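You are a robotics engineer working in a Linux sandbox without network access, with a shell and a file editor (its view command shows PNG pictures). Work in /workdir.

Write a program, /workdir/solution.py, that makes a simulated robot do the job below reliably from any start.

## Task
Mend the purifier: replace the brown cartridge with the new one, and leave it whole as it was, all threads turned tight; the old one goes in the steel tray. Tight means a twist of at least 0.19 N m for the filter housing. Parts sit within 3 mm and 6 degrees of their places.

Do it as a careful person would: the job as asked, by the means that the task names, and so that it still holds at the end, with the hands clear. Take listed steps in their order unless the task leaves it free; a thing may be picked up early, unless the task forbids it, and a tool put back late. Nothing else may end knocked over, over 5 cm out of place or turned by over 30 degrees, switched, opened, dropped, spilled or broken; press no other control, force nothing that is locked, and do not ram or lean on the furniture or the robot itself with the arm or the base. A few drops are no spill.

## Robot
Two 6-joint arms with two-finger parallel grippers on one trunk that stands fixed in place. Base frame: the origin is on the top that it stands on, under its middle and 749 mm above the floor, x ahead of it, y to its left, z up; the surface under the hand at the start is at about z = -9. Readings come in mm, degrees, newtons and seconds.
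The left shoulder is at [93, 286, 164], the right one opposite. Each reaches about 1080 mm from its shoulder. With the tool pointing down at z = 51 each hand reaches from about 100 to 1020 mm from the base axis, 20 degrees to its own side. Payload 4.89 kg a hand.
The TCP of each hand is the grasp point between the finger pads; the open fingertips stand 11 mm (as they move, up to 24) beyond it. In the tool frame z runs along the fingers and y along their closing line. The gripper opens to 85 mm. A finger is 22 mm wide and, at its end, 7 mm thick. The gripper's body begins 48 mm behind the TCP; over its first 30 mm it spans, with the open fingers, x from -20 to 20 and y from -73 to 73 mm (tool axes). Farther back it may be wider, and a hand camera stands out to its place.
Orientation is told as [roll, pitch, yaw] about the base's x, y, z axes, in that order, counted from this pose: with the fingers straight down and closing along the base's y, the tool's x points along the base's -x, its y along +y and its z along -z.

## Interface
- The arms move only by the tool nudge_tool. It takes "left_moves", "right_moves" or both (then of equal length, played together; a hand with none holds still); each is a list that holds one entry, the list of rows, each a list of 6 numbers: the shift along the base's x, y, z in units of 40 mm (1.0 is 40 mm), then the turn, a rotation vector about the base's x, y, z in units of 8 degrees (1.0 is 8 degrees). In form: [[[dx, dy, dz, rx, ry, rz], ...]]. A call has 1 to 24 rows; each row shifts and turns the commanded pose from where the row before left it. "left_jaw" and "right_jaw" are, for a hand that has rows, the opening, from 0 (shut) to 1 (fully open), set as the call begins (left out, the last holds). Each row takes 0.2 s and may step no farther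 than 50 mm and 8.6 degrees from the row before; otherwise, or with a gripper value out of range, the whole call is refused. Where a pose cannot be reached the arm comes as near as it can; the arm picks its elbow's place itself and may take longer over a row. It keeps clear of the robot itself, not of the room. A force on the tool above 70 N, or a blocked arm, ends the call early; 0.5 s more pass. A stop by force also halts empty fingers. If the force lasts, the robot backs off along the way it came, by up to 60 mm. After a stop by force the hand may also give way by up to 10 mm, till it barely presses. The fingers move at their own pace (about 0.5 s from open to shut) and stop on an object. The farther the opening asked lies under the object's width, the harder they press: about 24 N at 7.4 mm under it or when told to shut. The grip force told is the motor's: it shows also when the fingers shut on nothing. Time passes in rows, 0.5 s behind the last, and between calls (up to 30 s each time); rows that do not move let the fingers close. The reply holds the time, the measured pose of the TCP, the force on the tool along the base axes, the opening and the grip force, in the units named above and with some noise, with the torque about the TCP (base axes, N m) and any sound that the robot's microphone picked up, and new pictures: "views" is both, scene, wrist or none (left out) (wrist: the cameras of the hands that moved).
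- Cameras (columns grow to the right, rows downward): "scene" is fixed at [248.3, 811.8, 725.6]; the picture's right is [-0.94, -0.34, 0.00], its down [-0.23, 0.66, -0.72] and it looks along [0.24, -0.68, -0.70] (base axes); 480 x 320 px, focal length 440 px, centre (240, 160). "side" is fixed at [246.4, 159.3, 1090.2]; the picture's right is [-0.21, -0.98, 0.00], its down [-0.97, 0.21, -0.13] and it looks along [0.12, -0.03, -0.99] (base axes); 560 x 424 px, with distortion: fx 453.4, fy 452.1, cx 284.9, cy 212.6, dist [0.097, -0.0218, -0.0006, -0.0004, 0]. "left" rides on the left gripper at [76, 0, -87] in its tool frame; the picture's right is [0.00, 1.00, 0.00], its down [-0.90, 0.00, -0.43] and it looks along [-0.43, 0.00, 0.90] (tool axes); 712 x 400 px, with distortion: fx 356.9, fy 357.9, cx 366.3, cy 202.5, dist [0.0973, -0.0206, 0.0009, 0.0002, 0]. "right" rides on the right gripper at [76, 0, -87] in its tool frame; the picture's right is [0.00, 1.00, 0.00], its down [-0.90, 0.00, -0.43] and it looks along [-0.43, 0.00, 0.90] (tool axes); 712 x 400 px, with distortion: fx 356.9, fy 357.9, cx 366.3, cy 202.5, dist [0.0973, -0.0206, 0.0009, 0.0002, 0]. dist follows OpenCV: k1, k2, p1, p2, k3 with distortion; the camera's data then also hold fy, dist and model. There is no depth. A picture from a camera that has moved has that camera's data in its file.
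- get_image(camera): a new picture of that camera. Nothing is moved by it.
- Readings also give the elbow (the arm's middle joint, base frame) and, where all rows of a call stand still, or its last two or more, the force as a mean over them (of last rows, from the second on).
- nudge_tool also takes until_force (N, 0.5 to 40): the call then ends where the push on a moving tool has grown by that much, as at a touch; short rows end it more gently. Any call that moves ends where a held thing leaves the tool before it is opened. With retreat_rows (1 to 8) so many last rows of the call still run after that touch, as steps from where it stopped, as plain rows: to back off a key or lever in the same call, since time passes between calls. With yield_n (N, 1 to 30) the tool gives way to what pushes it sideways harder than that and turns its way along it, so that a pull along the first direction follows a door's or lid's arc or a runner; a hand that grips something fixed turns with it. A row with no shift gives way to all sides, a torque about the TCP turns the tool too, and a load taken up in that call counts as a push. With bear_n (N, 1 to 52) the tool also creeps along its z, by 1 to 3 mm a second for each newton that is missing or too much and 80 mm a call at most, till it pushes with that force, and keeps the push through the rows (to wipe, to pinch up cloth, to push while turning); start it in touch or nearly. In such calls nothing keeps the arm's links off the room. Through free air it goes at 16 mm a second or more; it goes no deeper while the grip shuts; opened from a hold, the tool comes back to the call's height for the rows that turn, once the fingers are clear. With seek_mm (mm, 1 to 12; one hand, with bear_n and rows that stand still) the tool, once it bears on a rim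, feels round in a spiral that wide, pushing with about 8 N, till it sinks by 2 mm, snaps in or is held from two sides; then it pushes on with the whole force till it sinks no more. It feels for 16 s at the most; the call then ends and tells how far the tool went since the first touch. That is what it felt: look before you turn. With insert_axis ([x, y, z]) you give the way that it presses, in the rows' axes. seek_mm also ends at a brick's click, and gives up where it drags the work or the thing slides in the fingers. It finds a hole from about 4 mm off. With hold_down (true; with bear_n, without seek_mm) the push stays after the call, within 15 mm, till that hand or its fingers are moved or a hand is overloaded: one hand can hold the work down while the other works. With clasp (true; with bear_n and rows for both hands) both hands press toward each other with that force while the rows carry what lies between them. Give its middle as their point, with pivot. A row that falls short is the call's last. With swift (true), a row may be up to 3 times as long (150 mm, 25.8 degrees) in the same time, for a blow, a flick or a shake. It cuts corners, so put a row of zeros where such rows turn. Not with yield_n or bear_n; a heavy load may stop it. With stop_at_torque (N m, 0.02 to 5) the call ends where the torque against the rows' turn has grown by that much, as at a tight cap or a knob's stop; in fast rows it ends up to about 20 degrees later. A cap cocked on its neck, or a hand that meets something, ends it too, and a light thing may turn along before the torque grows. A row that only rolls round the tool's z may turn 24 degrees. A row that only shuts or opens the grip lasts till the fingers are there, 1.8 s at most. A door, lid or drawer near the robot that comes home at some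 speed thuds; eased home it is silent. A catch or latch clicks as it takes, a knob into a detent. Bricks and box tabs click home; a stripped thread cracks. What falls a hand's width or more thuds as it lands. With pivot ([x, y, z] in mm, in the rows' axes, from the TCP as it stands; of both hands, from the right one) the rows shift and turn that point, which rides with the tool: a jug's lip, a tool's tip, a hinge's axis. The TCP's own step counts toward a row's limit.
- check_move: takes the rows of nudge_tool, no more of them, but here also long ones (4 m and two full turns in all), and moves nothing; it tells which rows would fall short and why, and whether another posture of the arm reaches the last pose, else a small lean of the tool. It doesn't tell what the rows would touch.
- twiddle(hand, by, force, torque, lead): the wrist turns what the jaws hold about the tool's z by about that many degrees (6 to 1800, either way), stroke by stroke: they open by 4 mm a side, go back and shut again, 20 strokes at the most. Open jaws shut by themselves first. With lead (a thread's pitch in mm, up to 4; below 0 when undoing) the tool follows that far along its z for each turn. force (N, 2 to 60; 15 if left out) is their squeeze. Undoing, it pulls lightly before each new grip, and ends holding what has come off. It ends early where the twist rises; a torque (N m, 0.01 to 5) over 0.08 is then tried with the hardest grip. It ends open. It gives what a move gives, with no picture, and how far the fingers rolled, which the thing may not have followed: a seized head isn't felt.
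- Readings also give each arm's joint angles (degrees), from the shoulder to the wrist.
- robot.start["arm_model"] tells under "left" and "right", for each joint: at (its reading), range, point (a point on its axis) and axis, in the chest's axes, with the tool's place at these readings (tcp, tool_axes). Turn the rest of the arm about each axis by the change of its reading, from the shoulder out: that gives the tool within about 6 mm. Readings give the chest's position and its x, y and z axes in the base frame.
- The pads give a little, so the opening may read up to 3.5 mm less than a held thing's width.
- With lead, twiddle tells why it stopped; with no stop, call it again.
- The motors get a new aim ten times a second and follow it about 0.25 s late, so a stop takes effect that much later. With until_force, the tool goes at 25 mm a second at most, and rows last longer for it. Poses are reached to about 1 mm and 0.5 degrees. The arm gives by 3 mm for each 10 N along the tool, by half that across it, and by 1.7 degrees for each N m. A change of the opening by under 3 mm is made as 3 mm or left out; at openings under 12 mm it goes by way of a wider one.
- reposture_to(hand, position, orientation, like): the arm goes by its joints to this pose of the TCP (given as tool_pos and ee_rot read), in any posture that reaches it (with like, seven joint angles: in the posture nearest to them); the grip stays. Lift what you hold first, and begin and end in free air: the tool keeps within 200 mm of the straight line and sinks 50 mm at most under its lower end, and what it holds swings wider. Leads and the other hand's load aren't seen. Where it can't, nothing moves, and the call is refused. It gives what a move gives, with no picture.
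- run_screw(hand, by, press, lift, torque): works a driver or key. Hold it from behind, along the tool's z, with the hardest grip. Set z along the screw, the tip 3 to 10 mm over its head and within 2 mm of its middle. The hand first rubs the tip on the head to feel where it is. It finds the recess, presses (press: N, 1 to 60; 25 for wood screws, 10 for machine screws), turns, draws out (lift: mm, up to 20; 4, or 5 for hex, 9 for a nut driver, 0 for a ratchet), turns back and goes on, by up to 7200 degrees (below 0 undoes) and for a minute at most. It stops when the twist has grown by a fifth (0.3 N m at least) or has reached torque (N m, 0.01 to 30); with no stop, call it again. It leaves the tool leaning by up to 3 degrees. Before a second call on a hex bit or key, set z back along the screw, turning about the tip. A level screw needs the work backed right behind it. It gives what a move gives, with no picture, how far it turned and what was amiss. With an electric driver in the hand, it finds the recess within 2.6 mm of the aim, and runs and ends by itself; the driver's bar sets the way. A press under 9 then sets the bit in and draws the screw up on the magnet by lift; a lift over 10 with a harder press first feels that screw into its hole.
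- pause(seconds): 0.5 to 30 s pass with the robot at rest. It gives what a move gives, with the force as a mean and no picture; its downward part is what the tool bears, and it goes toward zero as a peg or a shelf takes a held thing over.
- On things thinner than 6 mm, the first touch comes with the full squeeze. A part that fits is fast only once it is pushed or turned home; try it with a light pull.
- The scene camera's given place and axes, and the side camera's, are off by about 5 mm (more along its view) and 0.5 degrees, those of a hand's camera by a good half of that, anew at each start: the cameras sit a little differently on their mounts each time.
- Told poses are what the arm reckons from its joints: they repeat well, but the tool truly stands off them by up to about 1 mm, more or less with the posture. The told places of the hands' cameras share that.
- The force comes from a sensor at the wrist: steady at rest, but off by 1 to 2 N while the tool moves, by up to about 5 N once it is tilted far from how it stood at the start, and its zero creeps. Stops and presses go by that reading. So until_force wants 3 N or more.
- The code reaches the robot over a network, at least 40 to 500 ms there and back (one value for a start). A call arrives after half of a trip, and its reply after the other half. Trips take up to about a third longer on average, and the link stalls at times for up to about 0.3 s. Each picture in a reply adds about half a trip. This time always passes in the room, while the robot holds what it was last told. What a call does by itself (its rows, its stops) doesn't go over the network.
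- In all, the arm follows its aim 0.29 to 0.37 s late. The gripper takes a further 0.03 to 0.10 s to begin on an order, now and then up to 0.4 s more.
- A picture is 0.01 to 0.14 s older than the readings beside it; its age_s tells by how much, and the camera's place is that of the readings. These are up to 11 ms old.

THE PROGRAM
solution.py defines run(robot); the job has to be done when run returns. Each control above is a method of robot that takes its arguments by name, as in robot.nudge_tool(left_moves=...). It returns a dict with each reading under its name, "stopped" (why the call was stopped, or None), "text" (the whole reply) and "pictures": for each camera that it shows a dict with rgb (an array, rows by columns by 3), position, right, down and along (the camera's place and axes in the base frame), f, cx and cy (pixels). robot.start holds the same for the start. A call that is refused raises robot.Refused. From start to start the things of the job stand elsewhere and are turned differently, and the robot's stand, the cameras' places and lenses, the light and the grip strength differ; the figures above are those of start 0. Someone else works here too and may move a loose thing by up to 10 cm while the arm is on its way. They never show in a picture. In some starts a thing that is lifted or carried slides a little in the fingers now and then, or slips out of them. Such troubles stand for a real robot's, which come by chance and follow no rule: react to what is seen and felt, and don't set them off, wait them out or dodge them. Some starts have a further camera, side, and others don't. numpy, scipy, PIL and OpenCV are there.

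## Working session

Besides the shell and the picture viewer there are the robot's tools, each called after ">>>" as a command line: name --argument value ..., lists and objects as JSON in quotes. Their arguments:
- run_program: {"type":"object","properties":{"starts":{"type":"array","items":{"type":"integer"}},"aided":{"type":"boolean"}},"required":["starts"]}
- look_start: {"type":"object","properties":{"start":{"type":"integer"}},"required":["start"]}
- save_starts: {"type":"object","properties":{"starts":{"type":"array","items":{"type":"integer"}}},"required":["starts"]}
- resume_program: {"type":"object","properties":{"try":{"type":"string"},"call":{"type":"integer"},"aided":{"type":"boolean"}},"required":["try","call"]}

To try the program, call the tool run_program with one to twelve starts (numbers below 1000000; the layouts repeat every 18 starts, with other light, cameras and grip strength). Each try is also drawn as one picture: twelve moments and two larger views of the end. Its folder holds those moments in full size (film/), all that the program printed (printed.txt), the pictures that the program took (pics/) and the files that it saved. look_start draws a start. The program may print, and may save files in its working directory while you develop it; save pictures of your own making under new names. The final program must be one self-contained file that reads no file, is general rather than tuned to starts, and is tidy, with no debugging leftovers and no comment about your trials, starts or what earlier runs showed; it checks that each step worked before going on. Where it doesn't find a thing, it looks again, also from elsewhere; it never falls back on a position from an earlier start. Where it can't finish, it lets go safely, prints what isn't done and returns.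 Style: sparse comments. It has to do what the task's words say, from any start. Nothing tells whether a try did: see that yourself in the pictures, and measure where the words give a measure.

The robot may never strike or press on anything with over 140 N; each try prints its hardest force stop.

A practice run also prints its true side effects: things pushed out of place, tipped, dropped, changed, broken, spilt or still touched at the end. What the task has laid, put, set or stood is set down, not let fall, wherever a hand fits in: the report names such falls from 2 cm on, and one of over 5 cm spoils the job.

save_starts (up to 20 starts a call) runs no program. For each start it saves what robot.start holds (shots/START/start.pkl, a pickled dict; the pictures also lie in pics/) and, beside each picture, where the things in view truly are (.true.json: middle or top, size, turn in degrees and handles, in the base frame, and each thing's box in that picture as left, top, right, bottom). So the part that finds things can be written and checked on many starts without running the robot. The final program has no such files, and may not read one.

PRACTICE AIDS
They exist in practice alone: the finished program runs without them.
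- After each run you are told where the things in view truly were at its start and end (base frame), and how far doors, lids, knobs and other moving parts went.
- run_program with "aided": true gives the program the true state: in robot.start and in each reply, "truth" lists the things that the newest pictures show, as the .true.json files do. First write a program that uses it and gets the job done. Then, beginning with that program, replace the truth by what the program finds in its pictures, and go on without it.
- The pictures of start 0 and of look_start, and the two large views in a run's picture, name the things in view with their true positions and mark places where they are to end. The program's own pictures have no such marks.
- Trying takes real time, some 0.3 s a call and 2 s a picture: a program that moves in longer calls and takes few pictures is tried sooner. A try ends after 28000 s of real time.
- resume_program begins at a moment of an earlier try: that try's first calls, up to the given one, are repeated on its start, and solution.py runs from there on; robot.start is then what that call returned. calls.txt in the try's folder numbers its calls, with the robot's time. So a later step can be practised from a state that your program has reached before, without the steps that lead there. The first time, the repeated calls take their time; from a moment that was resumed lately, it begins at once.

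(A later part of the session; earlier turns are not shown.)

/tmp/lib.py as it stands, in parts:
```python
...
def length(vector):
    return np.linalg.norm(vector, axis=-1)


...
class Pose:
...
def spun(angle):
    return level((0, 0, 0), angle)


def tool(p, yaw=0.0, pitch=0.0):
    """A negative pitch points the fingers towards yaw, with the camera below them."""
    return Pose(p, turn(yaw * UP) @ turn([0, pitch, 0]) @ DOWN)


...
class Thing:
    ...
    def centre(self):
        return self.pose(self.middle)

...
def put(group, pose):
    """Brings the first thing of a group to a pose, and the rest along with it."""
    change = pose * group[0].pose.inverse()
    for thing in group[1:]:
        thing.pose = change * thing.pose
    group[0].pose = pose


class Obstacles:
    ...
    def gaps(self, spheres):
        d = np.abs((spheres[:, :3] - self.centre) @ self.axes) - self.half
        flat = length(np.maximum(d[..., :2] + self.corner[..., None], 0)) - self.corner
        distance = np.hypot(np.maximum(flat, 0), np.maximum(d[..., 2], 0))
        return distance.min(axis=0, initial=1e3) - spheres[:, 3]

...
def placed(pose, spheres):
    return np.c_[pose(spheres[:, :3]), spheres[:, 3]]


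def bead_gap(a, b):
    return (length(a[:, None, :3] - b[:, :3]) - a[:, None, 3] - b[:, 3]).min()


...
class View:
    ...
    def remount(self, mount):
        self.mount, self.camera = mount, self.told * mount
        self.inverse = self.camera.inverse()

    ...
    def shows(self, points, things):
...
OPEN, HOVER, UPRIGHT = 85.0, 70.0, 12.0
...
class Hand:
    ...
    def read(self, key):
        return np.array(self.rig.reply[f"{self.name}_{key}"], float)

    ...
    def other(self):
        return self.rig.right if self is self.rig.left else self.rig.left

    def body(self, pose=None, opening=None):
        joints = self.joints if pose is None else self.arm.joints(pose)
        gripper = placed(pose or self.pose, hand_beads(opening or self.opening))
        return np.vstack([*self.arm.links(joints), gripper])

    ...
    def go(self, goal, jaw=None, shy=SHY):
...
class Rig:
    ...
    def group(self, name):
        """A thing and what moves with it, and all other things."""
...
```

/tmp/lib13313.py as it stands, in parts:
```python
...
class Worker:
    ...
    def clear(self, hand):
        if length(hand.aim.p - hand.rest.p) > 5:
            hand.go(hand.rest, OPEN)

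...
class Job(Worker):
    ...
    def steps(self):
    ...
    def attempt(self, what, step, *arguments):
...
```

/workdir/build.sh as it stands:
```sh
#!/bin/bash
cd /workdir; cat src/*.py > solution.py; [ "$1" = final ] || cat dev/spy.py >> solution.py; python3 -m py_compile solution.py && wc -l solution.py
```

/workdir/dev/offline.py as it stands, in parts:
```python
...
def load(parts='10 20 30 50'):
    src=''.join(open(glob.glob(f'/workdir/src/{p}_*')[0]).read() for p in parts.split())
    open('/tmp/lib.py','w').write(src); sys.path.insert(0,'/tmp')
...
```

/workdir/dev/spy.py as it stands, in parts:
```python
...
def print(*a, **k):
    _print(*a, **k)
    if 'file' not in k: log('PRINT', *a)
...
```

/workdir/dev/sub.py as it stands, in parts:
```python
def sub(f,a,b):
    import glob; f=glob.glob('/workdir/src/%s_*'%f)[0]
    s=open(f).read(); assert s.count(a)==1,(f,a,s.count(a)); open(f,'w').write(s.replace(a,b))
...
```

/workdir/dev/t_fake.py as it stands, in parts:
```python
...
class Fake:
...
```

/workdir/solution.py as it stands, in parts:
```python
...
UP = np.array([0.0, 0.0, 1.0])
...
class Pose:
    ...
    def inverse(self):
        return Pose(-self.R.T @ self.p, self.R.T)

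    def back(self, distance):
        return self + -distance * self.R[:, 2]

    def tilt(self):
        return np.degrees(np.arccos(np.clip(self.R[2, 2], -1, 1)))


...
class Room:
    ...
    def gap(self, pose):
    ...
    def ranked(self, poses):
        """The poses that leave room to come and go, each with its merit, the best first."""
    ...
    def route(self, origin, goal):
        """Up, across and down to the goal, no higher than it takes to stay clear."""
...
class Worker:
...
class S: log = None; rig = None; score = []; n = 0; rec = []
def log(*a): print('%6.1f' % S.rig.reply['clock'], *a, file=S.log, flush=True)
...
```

View /tmp/m.png

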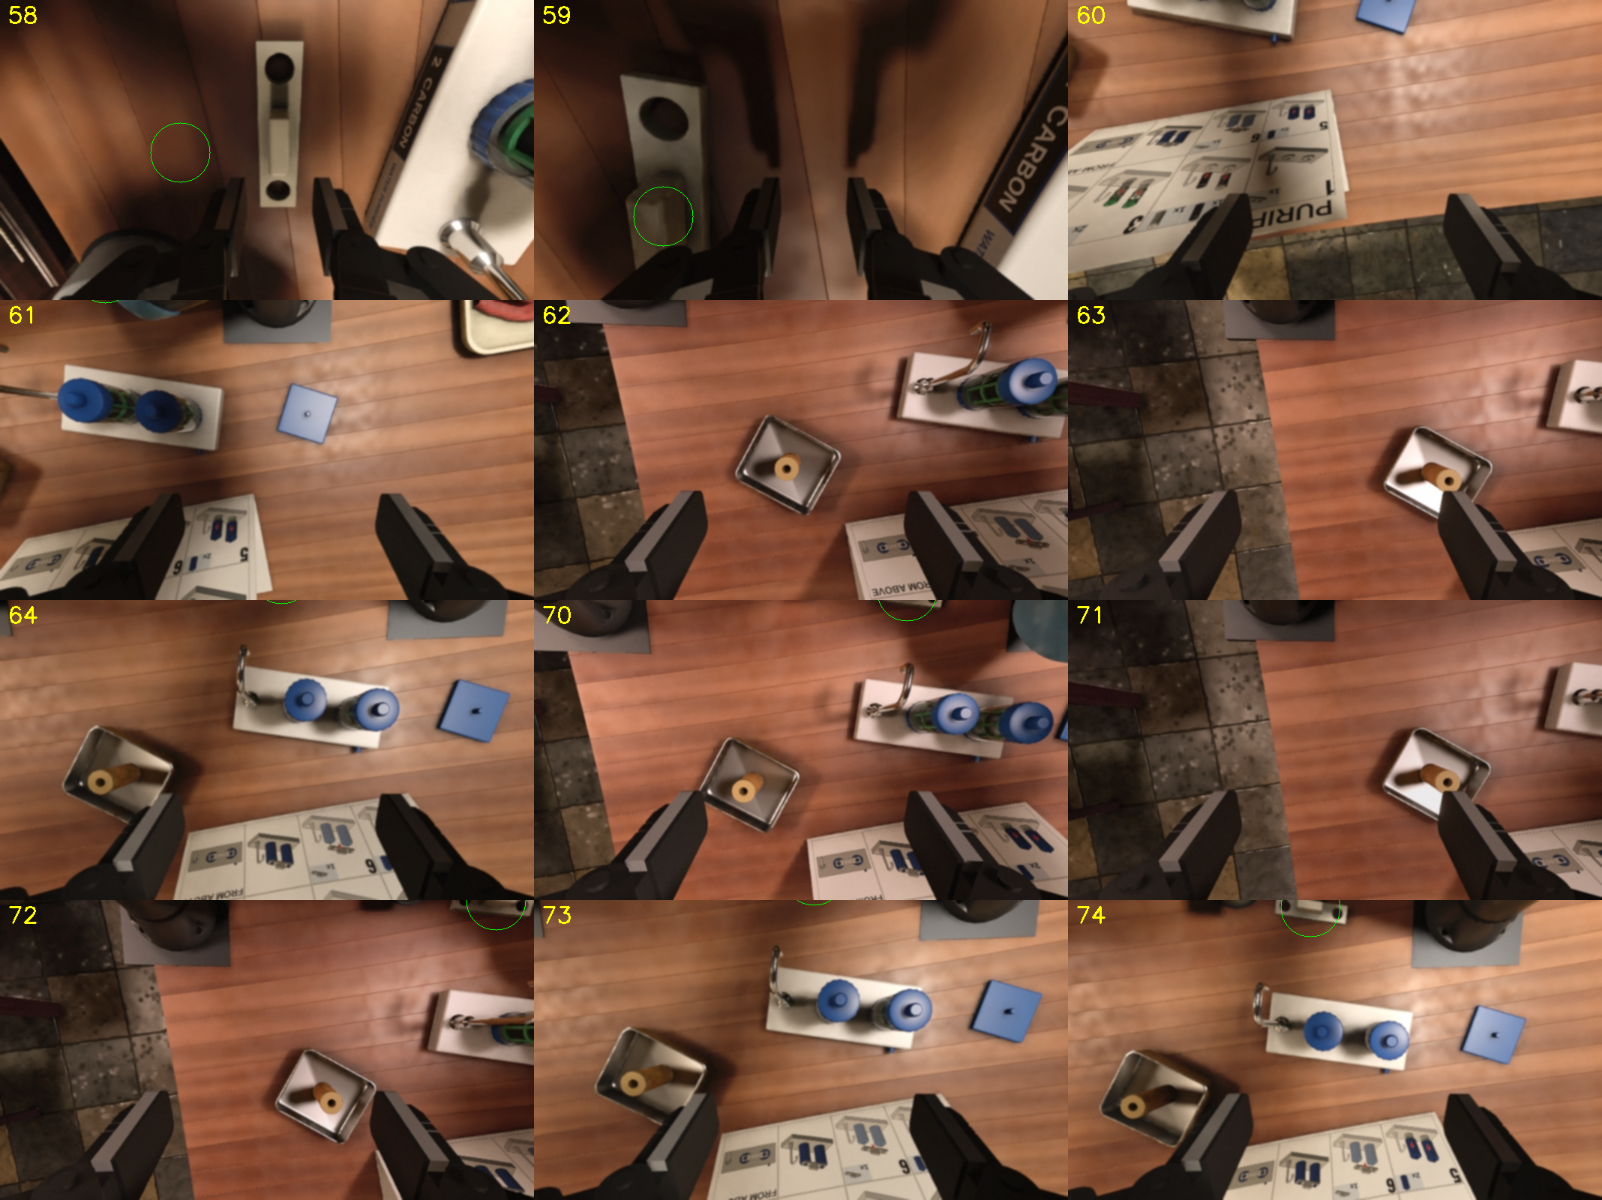

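```bash
cd /workdir/dev && cat sub.py && python3 - <<'E'
from sub import sub
sub(60,'''(left, 350, 130)]
''','''(left, 350, 130)]
        for x, y, _ in (self.things[name].centre for name in self.lost if self.origins[name]):
            stops.append((left if y > -80 else right, x + 100, y))
''')
sub(40,'range(60, 760, 10), range(-560, 760, 10)','range(-40, 760, 10), range(-560, 760, 10)')
E
cat t_map.py; cat t_mc.py; grep -h set_down ../runs/0{41,46,51,52,53}_*/log.txt | awk '{$1="";print}' | sed 's/\[ */[/' | awk '{print $3,$4,$5}' | sort | uniq -c | sort -k2,2 -k3,3 | awk '{printf "%s%s,%s(%s) ",$2,$3,$4,$1}'
```

```text
def sub(f,a,b):
    import glob; f=glob.glob('/workdir/src/%s_*'%f)[0]
    s=open(f).read(); assert s.count(a)==1,(f,a,s.count(a)); open(f,'w').write(s.replace(a,b))
def between(f,a,b,new):
    import glob; f=glob.glob('/workdir/src/%s_*'%f)[0]; s=open(f).read(); assert s.count(a)==1,(a,s.count(a)); i=s.index(a); j=s.index(b,i); open(f,'w').write(s[:i]+new+s[j:])
"where round its start can a lying new cartridge be stood up"
import sys
s=open('t_drop.py').read(); exec(s[:s.index('for seed in')])
for st in range(*map(int,sys.argv[1:])):
    f=Fake(st); r=np.random.default_rng(st); bad=[]; N=0; p0=f.th['new'].pose.p+f.th['new'].pose.R[:,2]*41; ly=int(f.th['new'].pose.R[2,2]<.5)
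    for i in range(10):
        f=Fake(st); j=Job(f)
        with contextlib.redirect_stdout(io.StringIO()): j.attempt(*j.steps()[0])
        g,oth=j.rig.group('new'); th=g[0]; O=Obstacles(oth)
        for _ in range(100):
            p=p0+r.uniform(30,100)*spun(r.uniform(0,360))((1,0,0)); P=level([*p[:2],j.rig.table],r.uniform(0,360))*th.tipped(90*ly)
            if O.gaps(placed(P,th.beads)).min()>10 and length(p[:2]-(60,420))>150: break
        put(g,P); j.eyes.survey=lambda sh: j.eyes.lost.clear(); j.eyes.lost=set(); sys.modules[n].ATTEMPTS=4
        with contextlib.redirect_stdout(io.StringIO()): ok=j.attempt('x',j.fetch,'new')
        if not ok: bad.append((*p[:2].round().astype(int).tolist(),round(Obstacles([j.things['leaflet']]).gaps(placed(P,th.beads)).min())))
    print(st,'lying' if ly else 'up',p0[:2].round(),'leaflet',j.things['leaflet'].centre[:2].round(),bad,flush=True)
import sys
src=open('t_fake.py').read(); exec(src[:src.index('for st in map')])
import functools
@functools.cache
def base(st):
    d,th,vs=vis.scene(st); top=table_top(vs[:4],list(th.values()),th['purifier'].pose.p[2])[0]
    for v in vs[:4]: v.rgb=v.rgb*0+np.float32([150,110,60]); v.tensor=v.tensor*0
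    return d,th,vs[:4],top
def make(seed):
    r=np.random.default_rng(seed); f=Fake.__new__(Fake)
    d,th,f.vs,f.top=base(18+seed%18); f.start=dict(d['start']); f.r=dict(f.start); f.arms={h:Arm(h,f.start) for h in('left','right')}; f.turned=0
    while 1:
        f.th=T={n:Thing(n,t.pose) for n,t in th.items()}; c=r.normal(0,(20,30,0))
        for g,s,a in ((['purifier','housing','bar','old'],12,12),(['leaflet'],15,5),(['tray'],15,15),(['stand','new'] if T['new'].pose.tilt()<20 else ['stand'],15,15))+(((['new'],25,60),) if T['new'].pose.tilt()>20 else ()):
            m=Pose(T[g[0]].centre); put([T[n] for n in g],m*level(c+r.normal(0,(s,s,0)),r.normal(0,a))*m.inverse()*T[g[0]].pose)
        N=['purifier','leaflet','tray','stand']+['new']*int(T['new'].pose.tilt()>20)
        gap=min(Obstacles([T[a]]).gaps(np.c_[T[b].pose(np.vstack([p.corners for p in T[b].parts])),np.zeros(192*len(T[b].parts))]).min() for a in N for b in N if a!=b)
        if gap>25 and T['purifier'].centre[0]>240 and min(length((T[n].centre-(60,420,0))[:2]) for n in('new','stand'))>160: return f
sv=Eyes.survey
def survey2(s,shift):
    sv(s,shift); ok={tuple(p[:2]) for p in s.rig.robot.top}; s.bare=s.bare[[all((p[0]+a,p[1]+b) in ok for a,b in((20,0),(-20,0),(0,20),(0,-20))) for p in s.bare]]
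Eyes.survey=survey2
if __name__=='__main__':
  for seed in range(*map(int,sys.argv[1:])):
    t=time.time(); f=make(seed); o=io.StringIO()
    try:
        with contextlib.redirect_stdout(o): run(f)
    except AssertionError as e: o.write('Trying ASSERT %s'%str(e)[:100])
    L=[l for l in o.getvalue().split('\n') if l.startswith('Trying')]; P=f.th['purifier'].pose
    print(seed,'ok' if 'is replaced' in o.getvalue() else 'FAIL','%d,%d/%d'%(*P.p[:2],heading(P.R[:,0])),round(time.time()-t),*list(dict.fromkeys(L))[:2],flush=True)
[-0.-0.3,15.6](1) [-0.-0.7,15.7](1) [-0.1-0.1,14.6](1) [-0.1-0.1,15.(1) [-0.1-0.4,14.1](1) [-0.1-0.5,14.5](1) [-0.10.3,14.8](1) [-0.2-0.2,15.1](1) [-0.2-0.5,13.9](1) [-0.2-1.,15.(1) [-0.20.1,14.1](1) [-0.20.3,14.7](1) [-0.20.4,13.9](1) [-0.3-0.5,14.8](1) [-0.30.2,15.3](1) [-0.30.9,16.5](1) [-0.4-0.,15.5](1) [-0.4-0.4,16.5](1) [-0.40.3,15.1](1) [-0.40.5,16.6](1) [-0.50.2,14.7](1) [0.-0.5,15.1](1) [0.1-0.6,14.9](1) [0.1-0.8,14.(1) [0.1-1.6,15.6](1) [0.10.1,16.1](1) [0.10.2,15.5](1) [0.10.2,16.9](1) [0.10.3,15.3](1) [0.10.3,15.4](1) [0.10.6,15.8](1) [0.10.6,15.9](1) [0.2-0.3,16.6](1) [0.2-0.4,16.2](1) [0.2-0.5,15.7](1) [0.2-0.7,16.6](1) [0.20.5,15.4](1) [0.3-0.,16.6](1) [0.3-0.1,14.(1) [0.3-0.1,15.6](1) [0.3-0.3,15.3](1) [0.3-0.5,14.7](1) [0.3-0.5,15.3](1) [0.3-0.5,16.6](1) [0.3-0.8,16.(1) [0.3-1.,12.6](1) [0.30.1,14.7](1) [0.30.2,15.8](1) [0.30.2,26.6](1) [0.4-0.1,14.7](1) [0.4-0.2,13.2](1) [0.4-0.3,14.7](1) [0.4-0.3,16.1](1) [0.4-0.4,16.2](1) [0.4-0.6,16.(1) [0.40.2,15.6](1) [0.40.3,14.9](1) [0.40.3,15.4](1) [0.5-0.,15.6](1) [0.5-0.5,17.1](1) [0.50.2,14.7](1) [0.50.3,20.8](1) [0.50.4,16.9](1) [0.6-0.,16.1](1) [0.6-0.1,15.4](1) [0.6-0.2,15.3](1) [0.6-0.2,16.(1) [0.6-0.7,14.6](1) [0.60.,16.4](1) [0.60.1,15.4](1) [0.7-0.1,17.5](1) [0.7-0.5,14.3](1) [0.7-0.5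,14.4](1) [0.7-0.9,15.1](1) [0.7-0.9,15.5](1) [0.7-0.9,19.(1) [0.70.2,15.2](1) [0.70.2,16.6](1) [0.70.4,15.4](1) [0.70.8,15.1](1) [0.8-0.1,14.8](1) [0.8-0.1,15.2](1) [0.9-0.5,17.1](1) [0.90.4,15.5](1) [1.-0.6,15.6](1) [1.1-0.8,15.3](1) bar[120.,120.(1) bar[130.,140.(1) bar[130.,80.(1) bar[130.,150.(2) bar[140.,150.(1) bar[140.,50.(1) bar[150.,110.(1) bar[170.,120.(1) bar[220.,190.(2) bar[270.,-50.(1) bar[340.,440.(1) bar[350.,-90.(1) bar[360.,60.(2) bar[390.,220.(1) bar[570.,290.(1) cage[150.,10.(1) cage[310.,290.(1) cage[320.,330.(1) cage[330.,260.(1) cage[330.,270.(1) cage[330.,280.(1) cage[350.,300.(2) cage[360.,280.(1) cage[370.,130.(1) cage[390.,190.(1) cage[400.,340.(1) cage[410.,260.(1) cage[410.,450.(2) cage[420.,250.(1) cage[430.,270.(1) housing[130.,170.(1) housing[130.,80.(1) housing[200.,-30.(1) housing[210.,-100.(1) housing[220.,20.(1) housing[270.,250.(1) housing[370.,-10.(1) housing[370.,440.(1) housing[380.,-40.(1) housing[380.,80.(1) housing[400.,180.(1) housing[400.,30.(1) housing[400.,40.(1) housing[420.,182.8(1) housing[420.,250.(1) housing[440.,160.(1) housing[470.,230.(1) housing[470.,330.(1) housing[500.,360.(1) new[140.,140.(1) new[150.,150.(1) new[179.2,36.(1) new[200.,90.(1) new[220.,180.(1) new[270.,250.(1) new[300.,-20.(2) new[330.,30.(1) new[350.,440.(1) new[400.,130.(1) new[400.,140.(1) new[420.,350.(1) new[460.,290.(1) new[460.,300.(1) old[193.9,-266.7(1) old[229.9,-174.3(1) old[263.2,-206.7(1) old[267.9,-336.8(1) old[268.6,-187.(1) old[270.1,-304.2(1) old[271.1,-216.4(1) old[278.7,-212.(1) old[281.3,-192.4(1) old[285.8,-119.5(1) old[301.1,-199.1(1) old[312.5,-238.2(1) old[312.7,-239.3(1) old[346.7,-155.2(1) old[386.2,-153.4(1) old[398.3,-147.3(1) old[399.6,-145.5(1) grep: ../runs/041_*/log.txt: No such file or directory
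grep: ../runs/046_*/log.txt: No such file or directory
grep: ../runs/051_*/log.txt: No such file or directory
```

```bash
cd /workdir/dev && cat t_fake.py; cat t_drop.py; cat ../src/30_arm.py; nproc
```

```text
import sys,glob,time,io,contextlib,os
from offline import *
n='lib%d'%os.getpid(); open(f'/tmp/{n}.py','w').write(''.join(open(f).read() for f in sorted(glob.glob('/workdir/src/*.py')))); sys.path.insert(0,'/tmp')
exec(f'from {n} import *')
import vis
class Fake:
    class Refused(Exception): pass
    def __init__(s,st):
        d,s.th,s.vs=vis.scene(st); s.start=dict(d['start']); s.r=dict(s.start); s.arms={h:Arm(h,s.start) for h in('left','right')}; s.turned=0
    def check_move(s,**k): return dict(text="")
    def pause(s,seconds): return dict(s.r,left_wrist_torque=[0,0,.4],right_wrist_torque=[0,0,.4])
    def nudge_tool(s,**k):
        for a in s.arms.values(): a.limits[2,1]=161
        r=dict(s.r); r['stopped']=None; r['text']=''
        for h in s.arms:
            if h+'_moves' not in k: continue
            P=Pose(r[h+'_tool_pos'],Rotation.from_euler('xyz',r[h+'_ee_rot'],degrees=True).as_matrix()@DOWN)
            q0=np.delete(r[h+'_joint angles'],2)
            for row in k[h+'_moves'][0]:
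                assert length(row[:3])<=1.25
                P=Pose(P.p+np.array(row[:3])*40,turn(np.array(row[3:])*8)@P.R); r['clock']+=.2
                q=s.arms[h].joints(P); assert q is not None and np.abs(q-q0).max()<40,(q,q0); q0=q
                if k.get('stop_at_torque',1)<.5:
                    s.turned-=row[5]*8
                    if s.turned>1050: r['stopped']='t'; break
            r[h+'_tool_pos']=P.p; r[h+'_ee_rot']=Rotation.from_matrix(P.R@DOWN).as_euler('xyz',degrees=True); r[h+'_joint angles']=np.insert(q,2,0)
            if h+'_jaw' in k: r[h+'_opening']=k[h+'_jaw']*85
        r['clock']+=.8; s.r=r; return r
def touch(self,goal,step,force=4):
    f=sys._getframe(1).f_code.co_name
    if f=='set_down' and step<2: self.move(goal+15*UP); return True
    if f=='insert': self.move(goal+6*UP); return True
    if f=='press_stopper' and force>5: self.move(goal+20*UP); return True
    self.move(goal); return False
Hand.touch=touch
def survey(s,shift):
    rig=s.rig; f=rig.robot; rig.left.go(tool((350,420,400),0,20)); rig.right.go(tool((350,-310,400),0,20)); rig.left.go(tool((350,130,400),0,20))
    for k,t in f.th.items(): s.things[k]=Thing(k,Pose(t.pose.p,t.pose.R))
    for k in ('cage','stopper'): s.things[k]=Thing(k,rig.seat(k))
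    rig.table=s.things['purifier'].pose.p[2]; assert len(s.lost)==5,s.lost; s.lost=[]; s.ground(f.vs[:4])
Eyes.survey=survey; Eyes.confirm=lambda *a:None; Eyes.held=lambda *a:None
Worker.close=lambda s,h,n: h.jaw(PIECES[n].width)
old=Worker.set_down
def sd(s,h,n,p,*a): print('PARK',h.name[0],n,p.p[:2].round().astype(int)); old(s,h,n,p,*a)
Worker.set_down=sd
for st in map(int,sys.argv[1:]) if sys.argv[1:] else range(18,36):
    t=time.time(); f=Fake(st); o=io.StringIO()
    try:
        with contextlib.redirect_stdout(o): run(f)
    finally: print(st-18,round(f.r['clock']),round(time.time()-t,1),o.getvalue().replace('PARK','').replace('\n',' ').replace('The cartridge is replaced and the purifier is closed.','ok'),flush=True)
"random drops, then the rest of the job"
import sys
src=open('t_fake.py').read(); exec(src[:src.index('for st in map')])
import functools; vis.scene=functools.cache(vis.scene)
t0=Hand.touch
def touch2(self,goal,step,force=4):
    F=sys._getframe(1); f=F.f_code.co_name
    if f=='drag_out':
        if step>2: g=self.rig.group(F.f_locals['name'])[0]; put(g,g[0].pose+(goal.p-self.aim.p)*[.6,.6,0])
        self.move(goal+(5*UP if step<2 else 0)); return step<2
    if f=='set_down' and step<2: self.move(goal+15*UP); return True
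    if f=='insert': self.move(goal+6*UP); return True
    if f=='press_stopper' and force>5: self.move(goal+20*UP); return True
    self.move(goal); return False
Hand.touch=touch2
Worker.close=lambda s,h,n: h.jaw(PIECES[n].width if h.opening<PIECES[n].width+20 else cross_width(n))
def reaches(s,grip,room):
    if room.route(s.aim,grip.back(HOVER)) is None: return False
    r=copy(room); r.shy=15; return r.gap(grip)>0
Hand.reaches=reaches
for seed in range(*map(int,sys.argv[1:])):
    r=np.random.default_rng(seed); f=Fake(18+seed%18); j=Job(f); o=io.StringIO()
    name,k=[('new',1),('bar',2),('housing',3),('cage',5),('old',6),('new',7),('cage',8),('housing',10),('bar',11)][r.integers(9)]
    with contextlib.redirect_stdout(io.StringIO()):
        for s in j.steps()[:k]: j.attempt(*s)
        a=j.things[name].centre
        if k<7: j.attempt(*j.steps()[k]); b=j.things[name].centre
        else: a,b=j.rig.seat(name).p,a
    if length(a-b)<1: b=j.rig.seat('new').p
    g,oth=j.rig.group(name); th=g[0]; O=Obstacles(oth); pts=np.vstack([np.r_[p.rim[::8]+z] for p in th.parts for z in p.heights[::3]]); pts=np.c_[pts,np.zeros(len(pts))]
    feet=np.array([[60,420,20,76],[60,-420,20,76],[0,0,20,60]]); pur=j.things['purifier']
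    def free(P): w=placed(P,pts); return O.gaps(w).min()>0.3 and bead_gap(w,feet)>0
    lying=int(r.uniform()<(.35 if name=='bar' else .85))
    while 1:
        p=a+(b-a)*r.uniform()**2+r.normal(0,45,3); on=np.all(np.abs(pur.pose.inverse()(p)-(75,0,0))[:2]<(125,50))
        P=level([*p[:2],j.rig.table+30*on],r.uniform(0,360))*th.tipped(TILTS[name][lying])
        if free(P): break
    d=P.R[:,0]*r.choice([-1,1])
    for _ in range(int(r.exponential(40))*(name!='bar')*lying*(not on)):
        if not free(P+d): break
        P=P+d
    for h in j.rig.hands: h.go(h.rest,OPEN)
    put(g,P); t=time.time(); j.eyes.survey=lambda sh: j.eyes.lost.clear(); j.eyes.lost=set(); c=th.centre
    near=min(oth,key=lambda t:Obstacles([t]).gaps(placed(P,pts)).min()); ng=round(Obstacles([near]).gaps(placed(P,pts)).min())
    LIB=sys.modules[n]; LIB.ATTEMPTS=4
    with contextlib.redirect_stdout(o): ok=all(j.attempt(*s) for s in j.steps()[k:])
    s=o.getvalue(); L=list(dict.fromkeys(l[10:] for l in s.split('\n') if l.startswith('Trying') and 'dragged' not in l))
    print(seed,name,k,'ok' if ok else 'FAIL','lying' if lying else 'up','on' if on else '','parks',s.count('PARK'),'drags',s.count('dragged'),'%ds'%(time.time()-t),c[:2].round(),near.name,ng,*L[:2],flush=True)

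# ---------------------------------------------------------------- the arms

def finger_reach(opening):
    """How far the fingertips stand beyond the TCP."""
    return np.sqrt(57.15 ** 2 - (opening / 2 - 5.4) ** 2) - 32.8


def beads(a, b, radius):
    t = np.linspace(0, 1, int(length(np.subtract(b, a)) / radius * 1.5) + 2)[:, None]
    return np.c_[np.multiply(a, 1 - t) + np.multiply(b, t), np.full(len(t), radius)]


def hand_beads(opening):
    tip, y = finger_reach(opening), opening / 2
    side = np.array([[6, y + 3, tip - 5, 5.5], [-6, y + 3, tip - 5, 5.5], [0, y + 5, tip - 20, 12],
                     [0, y + 12, tip - 40, 17], [0, y / 2 + 31, -56, 22], [0, 26, -82, 27],
                     [80, 8, -97, 28]])
    middle = np.array([[0, 0, -76, 30], [52, 0, -108, 20], [0, 0, -115, 42], [0, 0, -150, 45],
                       [0, 0, -195, 45]])
    return np.r_[side, side * [1, -1, 1, 1], middle]


def placed(pose, spheres):
    return np.c_[pose(spheres[:, :3]), spheres[:, 3]]


def bead_gap(a, b):
    return (length(a[:, None, :3] - b[:, :3]) - a[:, None, 3] - b[:, 3]).min()


class Arm:
    """Kinematics of one arm; the right one is the mirror image of the left."""
    UPPER, FORE, OFFSET, WRIST, TOOL = 425.0, 392.0, 134.0, 100.0, 242.0

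    def __init__(self, name, start):
        model = start["arm_model"][name]
        self.mirror = np.array([1, 1 if name == "left" else -1, 1])
        self.root = (np.add(model["point"][0], start["chest position"])) * self.mirror
        self.limits = np.delete(np.array(model["range"]), 2, axis=0) + [4, -4]
        self.limits[2], self.limits[4] = (22, 158), (22, 143)

    def mirrored(self, pose):
        return Pose(pose.p * self.mirror, pose.R * np.outer(self.mirror, self.mirror))

    def chain(self, joints):
        q = np.radians(joints)
        a = np.array([np.cos(q[0]), -np.sin(q[0]), 0])
        n = np.array([-a[1], a[0], 0])
        slope = q[1] + q[2] - q[3]
        elbow = self.root + self.UPPER * (np.sin(q[1]) * a + np.cos(q[1]) * UP)
        wrist = elbow + self.FORE * (np.sin(q[1] + q[2]) * a + np.cos(q[1] + q[2]) * UP)
        u = np.cos(slope) * a - np.sin(slope) * UP
        w = -np.sin(slope) * a - np.cos(slope) * UP
        z = np.sin(q[4]) * w - np.cos(q[4]) * n
        v = np.sin(q[4]) * n + np.cos(q[4]) * w
        x, y = -np.cos(q[5]) * u - np.sin(q[5]) * v, np.cos(q[5]) * v - np.sin(q[5]) * u
        flange = wrist - self.OFFSET * n + self.WRIST * u
        return n, u, elbow, wrist, flange, Pose(flange + self.TOOL * z, np.c_[x, y, z])

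    def pose(self, joints):
        return self.mirrored(self.chain(joints)[-1])

    def joints(self, pose):
        pose = self.mirrored(pose)
        x, y, z = pose.R.T
        flange = pose.p - self.TOOL * z - self.root
        if length(flange[:2]) < self.OFFSET + 25:
            return None
        swing = np.arctan2(flange[1], flange[0]) + np.arcsin(self.OFFSET / length(flange[:2]))
        a = np.array([np.cos(swing), np.sin(swing), 0])
        bend = np.arccos(np.clip(z[0] * a[1] - z[1] * a[0], -1, 1))
        slope = np.arctan2(-z @ a, -z[2])
        u = np.cos(slope) * a - np.sin(slope) * UP
        wrist = flange - self.WRIST * u
        cosine = ((wrist @ a) ** 2 + wrist[2] ** 2 - self.UPPER ** 2 - self.FORE ** 2) / (
            2 * self.UPPER * self.FORE)
        if abs(cosine) > 0.97:
            return None
        elbow = np.arccos(cosine)
        lift = np.arctan2(wrist @ a, wrist[2]) - np.arctan2(
            self.FORE * np.sin(elbow), self.UPPER + self.FORE * cosine)
        q = np.degrees([-swing, lift, elbow, lift + elbow - slope, bend, np.arctan2(-y @ u, -x @ u)])
        return q if np.all((q > self.limits[:, 0]) & (q < self.limits[:, 1])) else None

    def links(self, joints):
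        """Spheres round the foot, round the upper arm, and round the forearm and wrist."""
        n, u, elbow, wrist, flange, pose = self.chain(joints)
        root = self.root
        foot = np.r_[beads(root - 150 * UP, root - 90 * UP, 76), beads(root - 50 * UP, root + 15 * UP, 62)]
        inner = np.r_[beads(root - 40 * n, root - 158 * n, 60), beads(root - 138 * n, elbow - 138 * n, 52)]
        outer = np.r_[beads(elbow - 150 * n, elbow - 20 * n, 60),
                      beads(elbow - 7 * n, wrist - 7 * n, 42),
                      beads(wrist + 13 * n, wrist - 134 * n, 42),
                      beads(flange - 120 * u, flange - 20 * pose.R[:, 2], 42)]
        return [spheres * np.r_[self.mirror, 1] for spheres in (foot, inner, outer)]

2
```

```bash
cd /workdir/dev && cat > t_moved.py <<'E'
"parked pieces shifted by up to 10 cm: seen by the survey, and taken?"
import sys,copy as cp
s=open('t_drop.py').read(); exec(s[:s.index('for seed in')])
sys.modules[n].ATTEMPTS=4
for st in range(*map(int,sys.argv[1:])):
    f=Fake(st); r=np.random.default_rng(st); j=Job(f); out=[]; v0=f.vs[0]; f.vs=f.vs[:4]
    for k,step in enumerate(j.steps()):
        name={7:'new',8:'cage',10:'housing',11:'bar'}.get(k)
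        if name:
            p0=j.things[name].pose
            for ang in range(0,360,45):
                memo={id(v):v for v in f.vs}; memo.update({id(t.parts):t.parts for t in j.things.values()})
                J=cp.deepcopy(j,memo); g,oth=J.rig.group(name); th=g[0]; P=p0+95*spun(ang)((1,0,0)); w=placed(P,th.beads)
                if Obstacles(oth).gaps(w).min()<12 or bead_gap(w,np.array([[60,420,20,100],[60,-420,20,100],[0,0,20,60]]))<5: continue
                put(g,P); x,y,_=p0.p; L,R=J.rig.hands; seen=[]
                for h,a,b in [(L,540,400),(L,350,420),(R,370,-110),(R,350,-310),(L,350,130),(L if y>-80 else R,x+100,y)]:
                    try: h.go(tool((a,b,400),0,20),OPEN)
                    except Trouble: seen.append(-1); continue
                    v=copy(v0); v.told=h.pose*Pose(vis.CAM.p,vis.CAM.R); v.remount(Pose()); rb=np.r_[h.body(),h.other.body()]; v.robot=rb[length(rb[:,:3]-v.camera.p)>rb[:,3]+15]
                    seen.append(v.shows(P(th.corners),oth).mean())
                J.eyes.survey=lambda sh: J.eyes.lost.clear(); J.eyes.lost=set()
                with contextlib.redirect_stdout(io.StringIO()): ok=J.attempt('x',J.put_on,name) if name!='housing' else J.attempt('x',J.insert,name)
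                if not ok or max(seen)<.9 or seen[-1]<0 and max(seen)<1: out.append((name,*th.centre[:2].round().astype(int).tolist(),'ok' if ok else 'FAIL',round(float(max(seen[:5])),1),round(float(seen[-1]),1)))
        with contextlib.redirect_stdout(io.StringIO()): j.attempt(*step)
    print(st-18,out,flush=True)
E
(timeout 560 python3 t_moved.py 18 27 > /tmp/a.txt 2>&1 &  timeout 560 python3 t_moved.py 27 36 > /tmp/b.txt 2>&1; wait); cat /tmp/a.txt /tmp/b.txt
```

```text
0 []
1 []
2 []
3 []
4 []
5 []
6 []
7 []
8 []
9 []
10 []
11 []
12 []
13 []
14 []
15 []
16 []
17 []
```

```bash
cd /workdir/dev && sed -i 's/if not ok or max(seen)<.9 or/if not ok or max(seen[:5])<.9 or seen[-1]<0 and ang<90 or/' t_moved.py && (timeout 560 python3 t_moved.py 18 27 > /tmp/a.txt 2>&1 &  timeout 560 python3 t_moved.py 27 36 > /tmp/b.txt 2>&1; wait); cat /tmp/a.txt /tmp/b.txt
```

```text
0 [('bar', 356, 131, 'ok', 0.9, 1.0), ('bar', 356, 131, 'ok', 0.6, 0.9)]
1 [('housing', 236, 189, 'ok', 0.6, 1.0), ('housing', 236, 189, 'ok', 0.3, 0.9), ('housing', 236, 189, 'ok', 0.7, 1.0)]
2 [('bar', 255, 137, 'ok', 0.4, 1.0), ('bar', 255, 137, 'ok', 0.1, 1.0), ('bar', 255, 137, 'ok', 0.7, 1.0)]
3 [('bar', 283, 213, 'ok', 0.2, 1.0), ('bar', 283, 213, 'ok', 0.0, 1.0), ('bar', 283, 213, 'ok', 0.2, 1.0)]
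4 [('new', 349, 81, 'ok', 0.8, 1.0), ('new', 349, 81, 'ok', 0.4, 1.0), ('housing', 349, 81, 'ok', 0.6, 1.0), ('housing', 349, 81, 'ok', 0.1, 1.0), ('housing', 349, 81, 'ok', 0.5, 1.0)]
5 [('housing', 252, 157, 'ok', 0.6, 1.0), ('housing', 252, 157, 'ok', 0.1, 1.0), ('housing', 252, 157, 'ok', 0.0, 0.9), ('housing', 252, 157, 'ok', 0.1, 1.0), ('housing', 252, 157, 'ok', 0.6, 1.0)]
6 [('new', 287, 92, 'ok', 0.0, 1.0), ('housing', 287, 92, 'ok', 0.1, 1.0), ('housing', 287, 92, 'ok', 0.0, 0.9), ('housing', 287, 92, 'ok', 0.1, 1.0)]
7 [('new', 224, 121, 'ok', 0.2, 1.0), ('new', 224, 121, 'ok', 0.1, 1.0)]
8 []
9 []
10 [('housing', 298, 167, 'ok', 0.5, 1.0), ('housing', 298, 167, 'ok', 0.2, 0.9), ('housing', 298, 167, 'ok', 0.5, 1.0), ('bar', 311, 122, 'ok', 0.5, 1.0), ('bar', 311, 122, 'ok', 0.3, 1.0), ('bar', 311, 122, 'ok', 0.5, 1.0)]
11 []
12 [('bar', 273, 139, 'ok', 0.3, 1.0), ('bar', 273, 139, 'ok', 0.0, 1.0), ('bar', 273, 139, 'ok', 0.3, 1.0)]
13 [('housing', 273, 28, 'ok', 0.5, 1.0), ('housing', 273, 28, 'ok', 0.0, 1.0)]
14 [('new', 363, 117, 'ok', 0.8, 1.0), ('bar', 330, 83, 'ok', 0.9, 1.0), ('bar', 330, 83, 'ok', 0.5, 1.0), ('bar', 330, 83, 'ok', 0.4, 0.9)]
15 []
16 [('housing', 230, 258, 'ok', 0.5, 0.9), ('bar', 259, 220, 'ok', 0.4, 1.0), ('bar', 259, 220, 'ok', 0.1, 1.0), ('bar', 259, 220, 'ok', 0.4, 1.0)]
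17 [('bar', 260, 236, 'ok', 0.2, 1.0), ('bar', 260, 236, 'ok', 0.0, 1.0), ('bar', 260, 236, 'ok', 0.2, 1.0)]
```

```bash
cd /workdir && cat dev/faults3.py | head -20; ls runs/053_start4017 | head; ls runs/053_start4017/pics | head -5; cat runs/053_start4017/pics/000_scene.json 2>/dev/null | head -c 400
```

```text
"usage: faults2.py run ...; two random drops at each start but those of the runs named"
import sys,json
skip=[json.load(open(f'/workdir/runs/{r}/pics/000_scene.json'))['position'] for r in sys.argv[1:]]
open('/workdir/solution.py','a').write("""
KINDS = [('stand the new','new',4,12),('bar off','bar',4,8),('unscrew','housing',6,27),('cage off','cage',5,20),('brown','old',3,7),('new cartridge in','new',3,7),('cage back','cage',4,16),('tight','housing',4,16),('bar back','bar',3,8)]
def plan(start):
    if not hasattr(S, 'plan'):
        p = np.array(start['pictures']['scene']['position']); r = np.random.default_rng(np.abs(p * 10).astype(int))
        S.plan = [(k[0], k[1], int(r.integers(*k[2:]))) for k in (KINDS[i] for i in sorted(r.choice(9, 3, replace=False)))]
        if any(length(p - q) < .3 for q in %r): S.plan = []
    return S.plan
_follow2, _attempt2 = Hand.follow, Job.attempt
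def attempt2(self, what, *a):
    todo = plan(self.rig.robot.start)
    if todo and 'stand the new' == todo[0][0] and 'bar off' in what: todo.pop(0)
    S.what, S.rows = what, 0; return _attempt2(self, what, *a)
Job.attempt = attempt2
def follow2(self, poses, jaw=None, **k):
    todo = plan(self.rig.robot.start)
    if todo and todo[0][0] in S.what and todo[0][1] in self.load:
calls.txt
film
film.png
log.txt
pics
printed.txt
solution.py
v001.pkl
v002.pkl
v003.pkl
000_left.json
000_left.png
000_right.json
000_right.png
000_scene.json
{"position": [801.5, -228.6, 946.5], "right": [0.4903, 0.8716, 0.0], "down": [0.7108, -0.3998, -0.5786], "along": [-0.5043, 0.2837, -0.8156], "f": 354.5, "cx": 240.0, "cy": 160.0, "age_s": 0.022}
```

```bash
cd /workdir && cat > dev/faults4.py <<'E'
"parked pieces end up 9 cm from where the program believes them to be; start 4017 keeps the drops of faults3"
open('/workdir/solution.py','a').write("""
def special(start): return length(np.array(start['pictures']['scene']['position']) - (801.5, -228.6, 946.5)) < .3
_plan = plan
def plan(start): return _plan(start) if special(start) else []
S.back = {}
_sd4, _attempt4 = Worker.set_down, Job.attempt
def sd4(self, hand, name, place, ground=None):
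    if not ground and not special(self.rig.robot.start) and name not in S.back and place.tilt() < 5 and (place.p[0] < 230 or name == 'cage'):
        room = self.room(hand, name, dict(hand.load)); r = np.random.default_rng(int(abs(place.p[1])))
        for a in r.uniform(130, 230, 12) if place.p[0] < 230 else r.uniform(0, 360, 12):
            shift = 90 * spun(a)((1, 0, 0)); goal = (place + shift) * hand.load[name].inverse()
            if room.gap(goal) > 12 and room.ranked([goal]) and room.route(hand.aim, goal + 50 * UP):
                place, S.back[name] = place + shift, -shift; log('SHIFTED', name, place.p); break
    return _sd4(self, hand, name, place, ground)
Worker.set_down = sd4
def attempt4(self, what, *a):
    name = {'put the new cartridge in': 'new', 'put the cage back': 'cage', 'screw the housing tight': 'housing', 'put the locking bar back': 'bar'}.get(what)
    if name in S.back:
        g = self.rig.group(name)[0]; put(g, g[0].pose + S.back[name]); log('MOVED', name)
    return _attempt4(self, what, *a)
Job.attempt = attempt4
""")
E
./build.sh && python3 dev/faults3.py && python3 dev/faults4.py && python3 -m py_compile solution.py
```

```text
1593 solution.py
```

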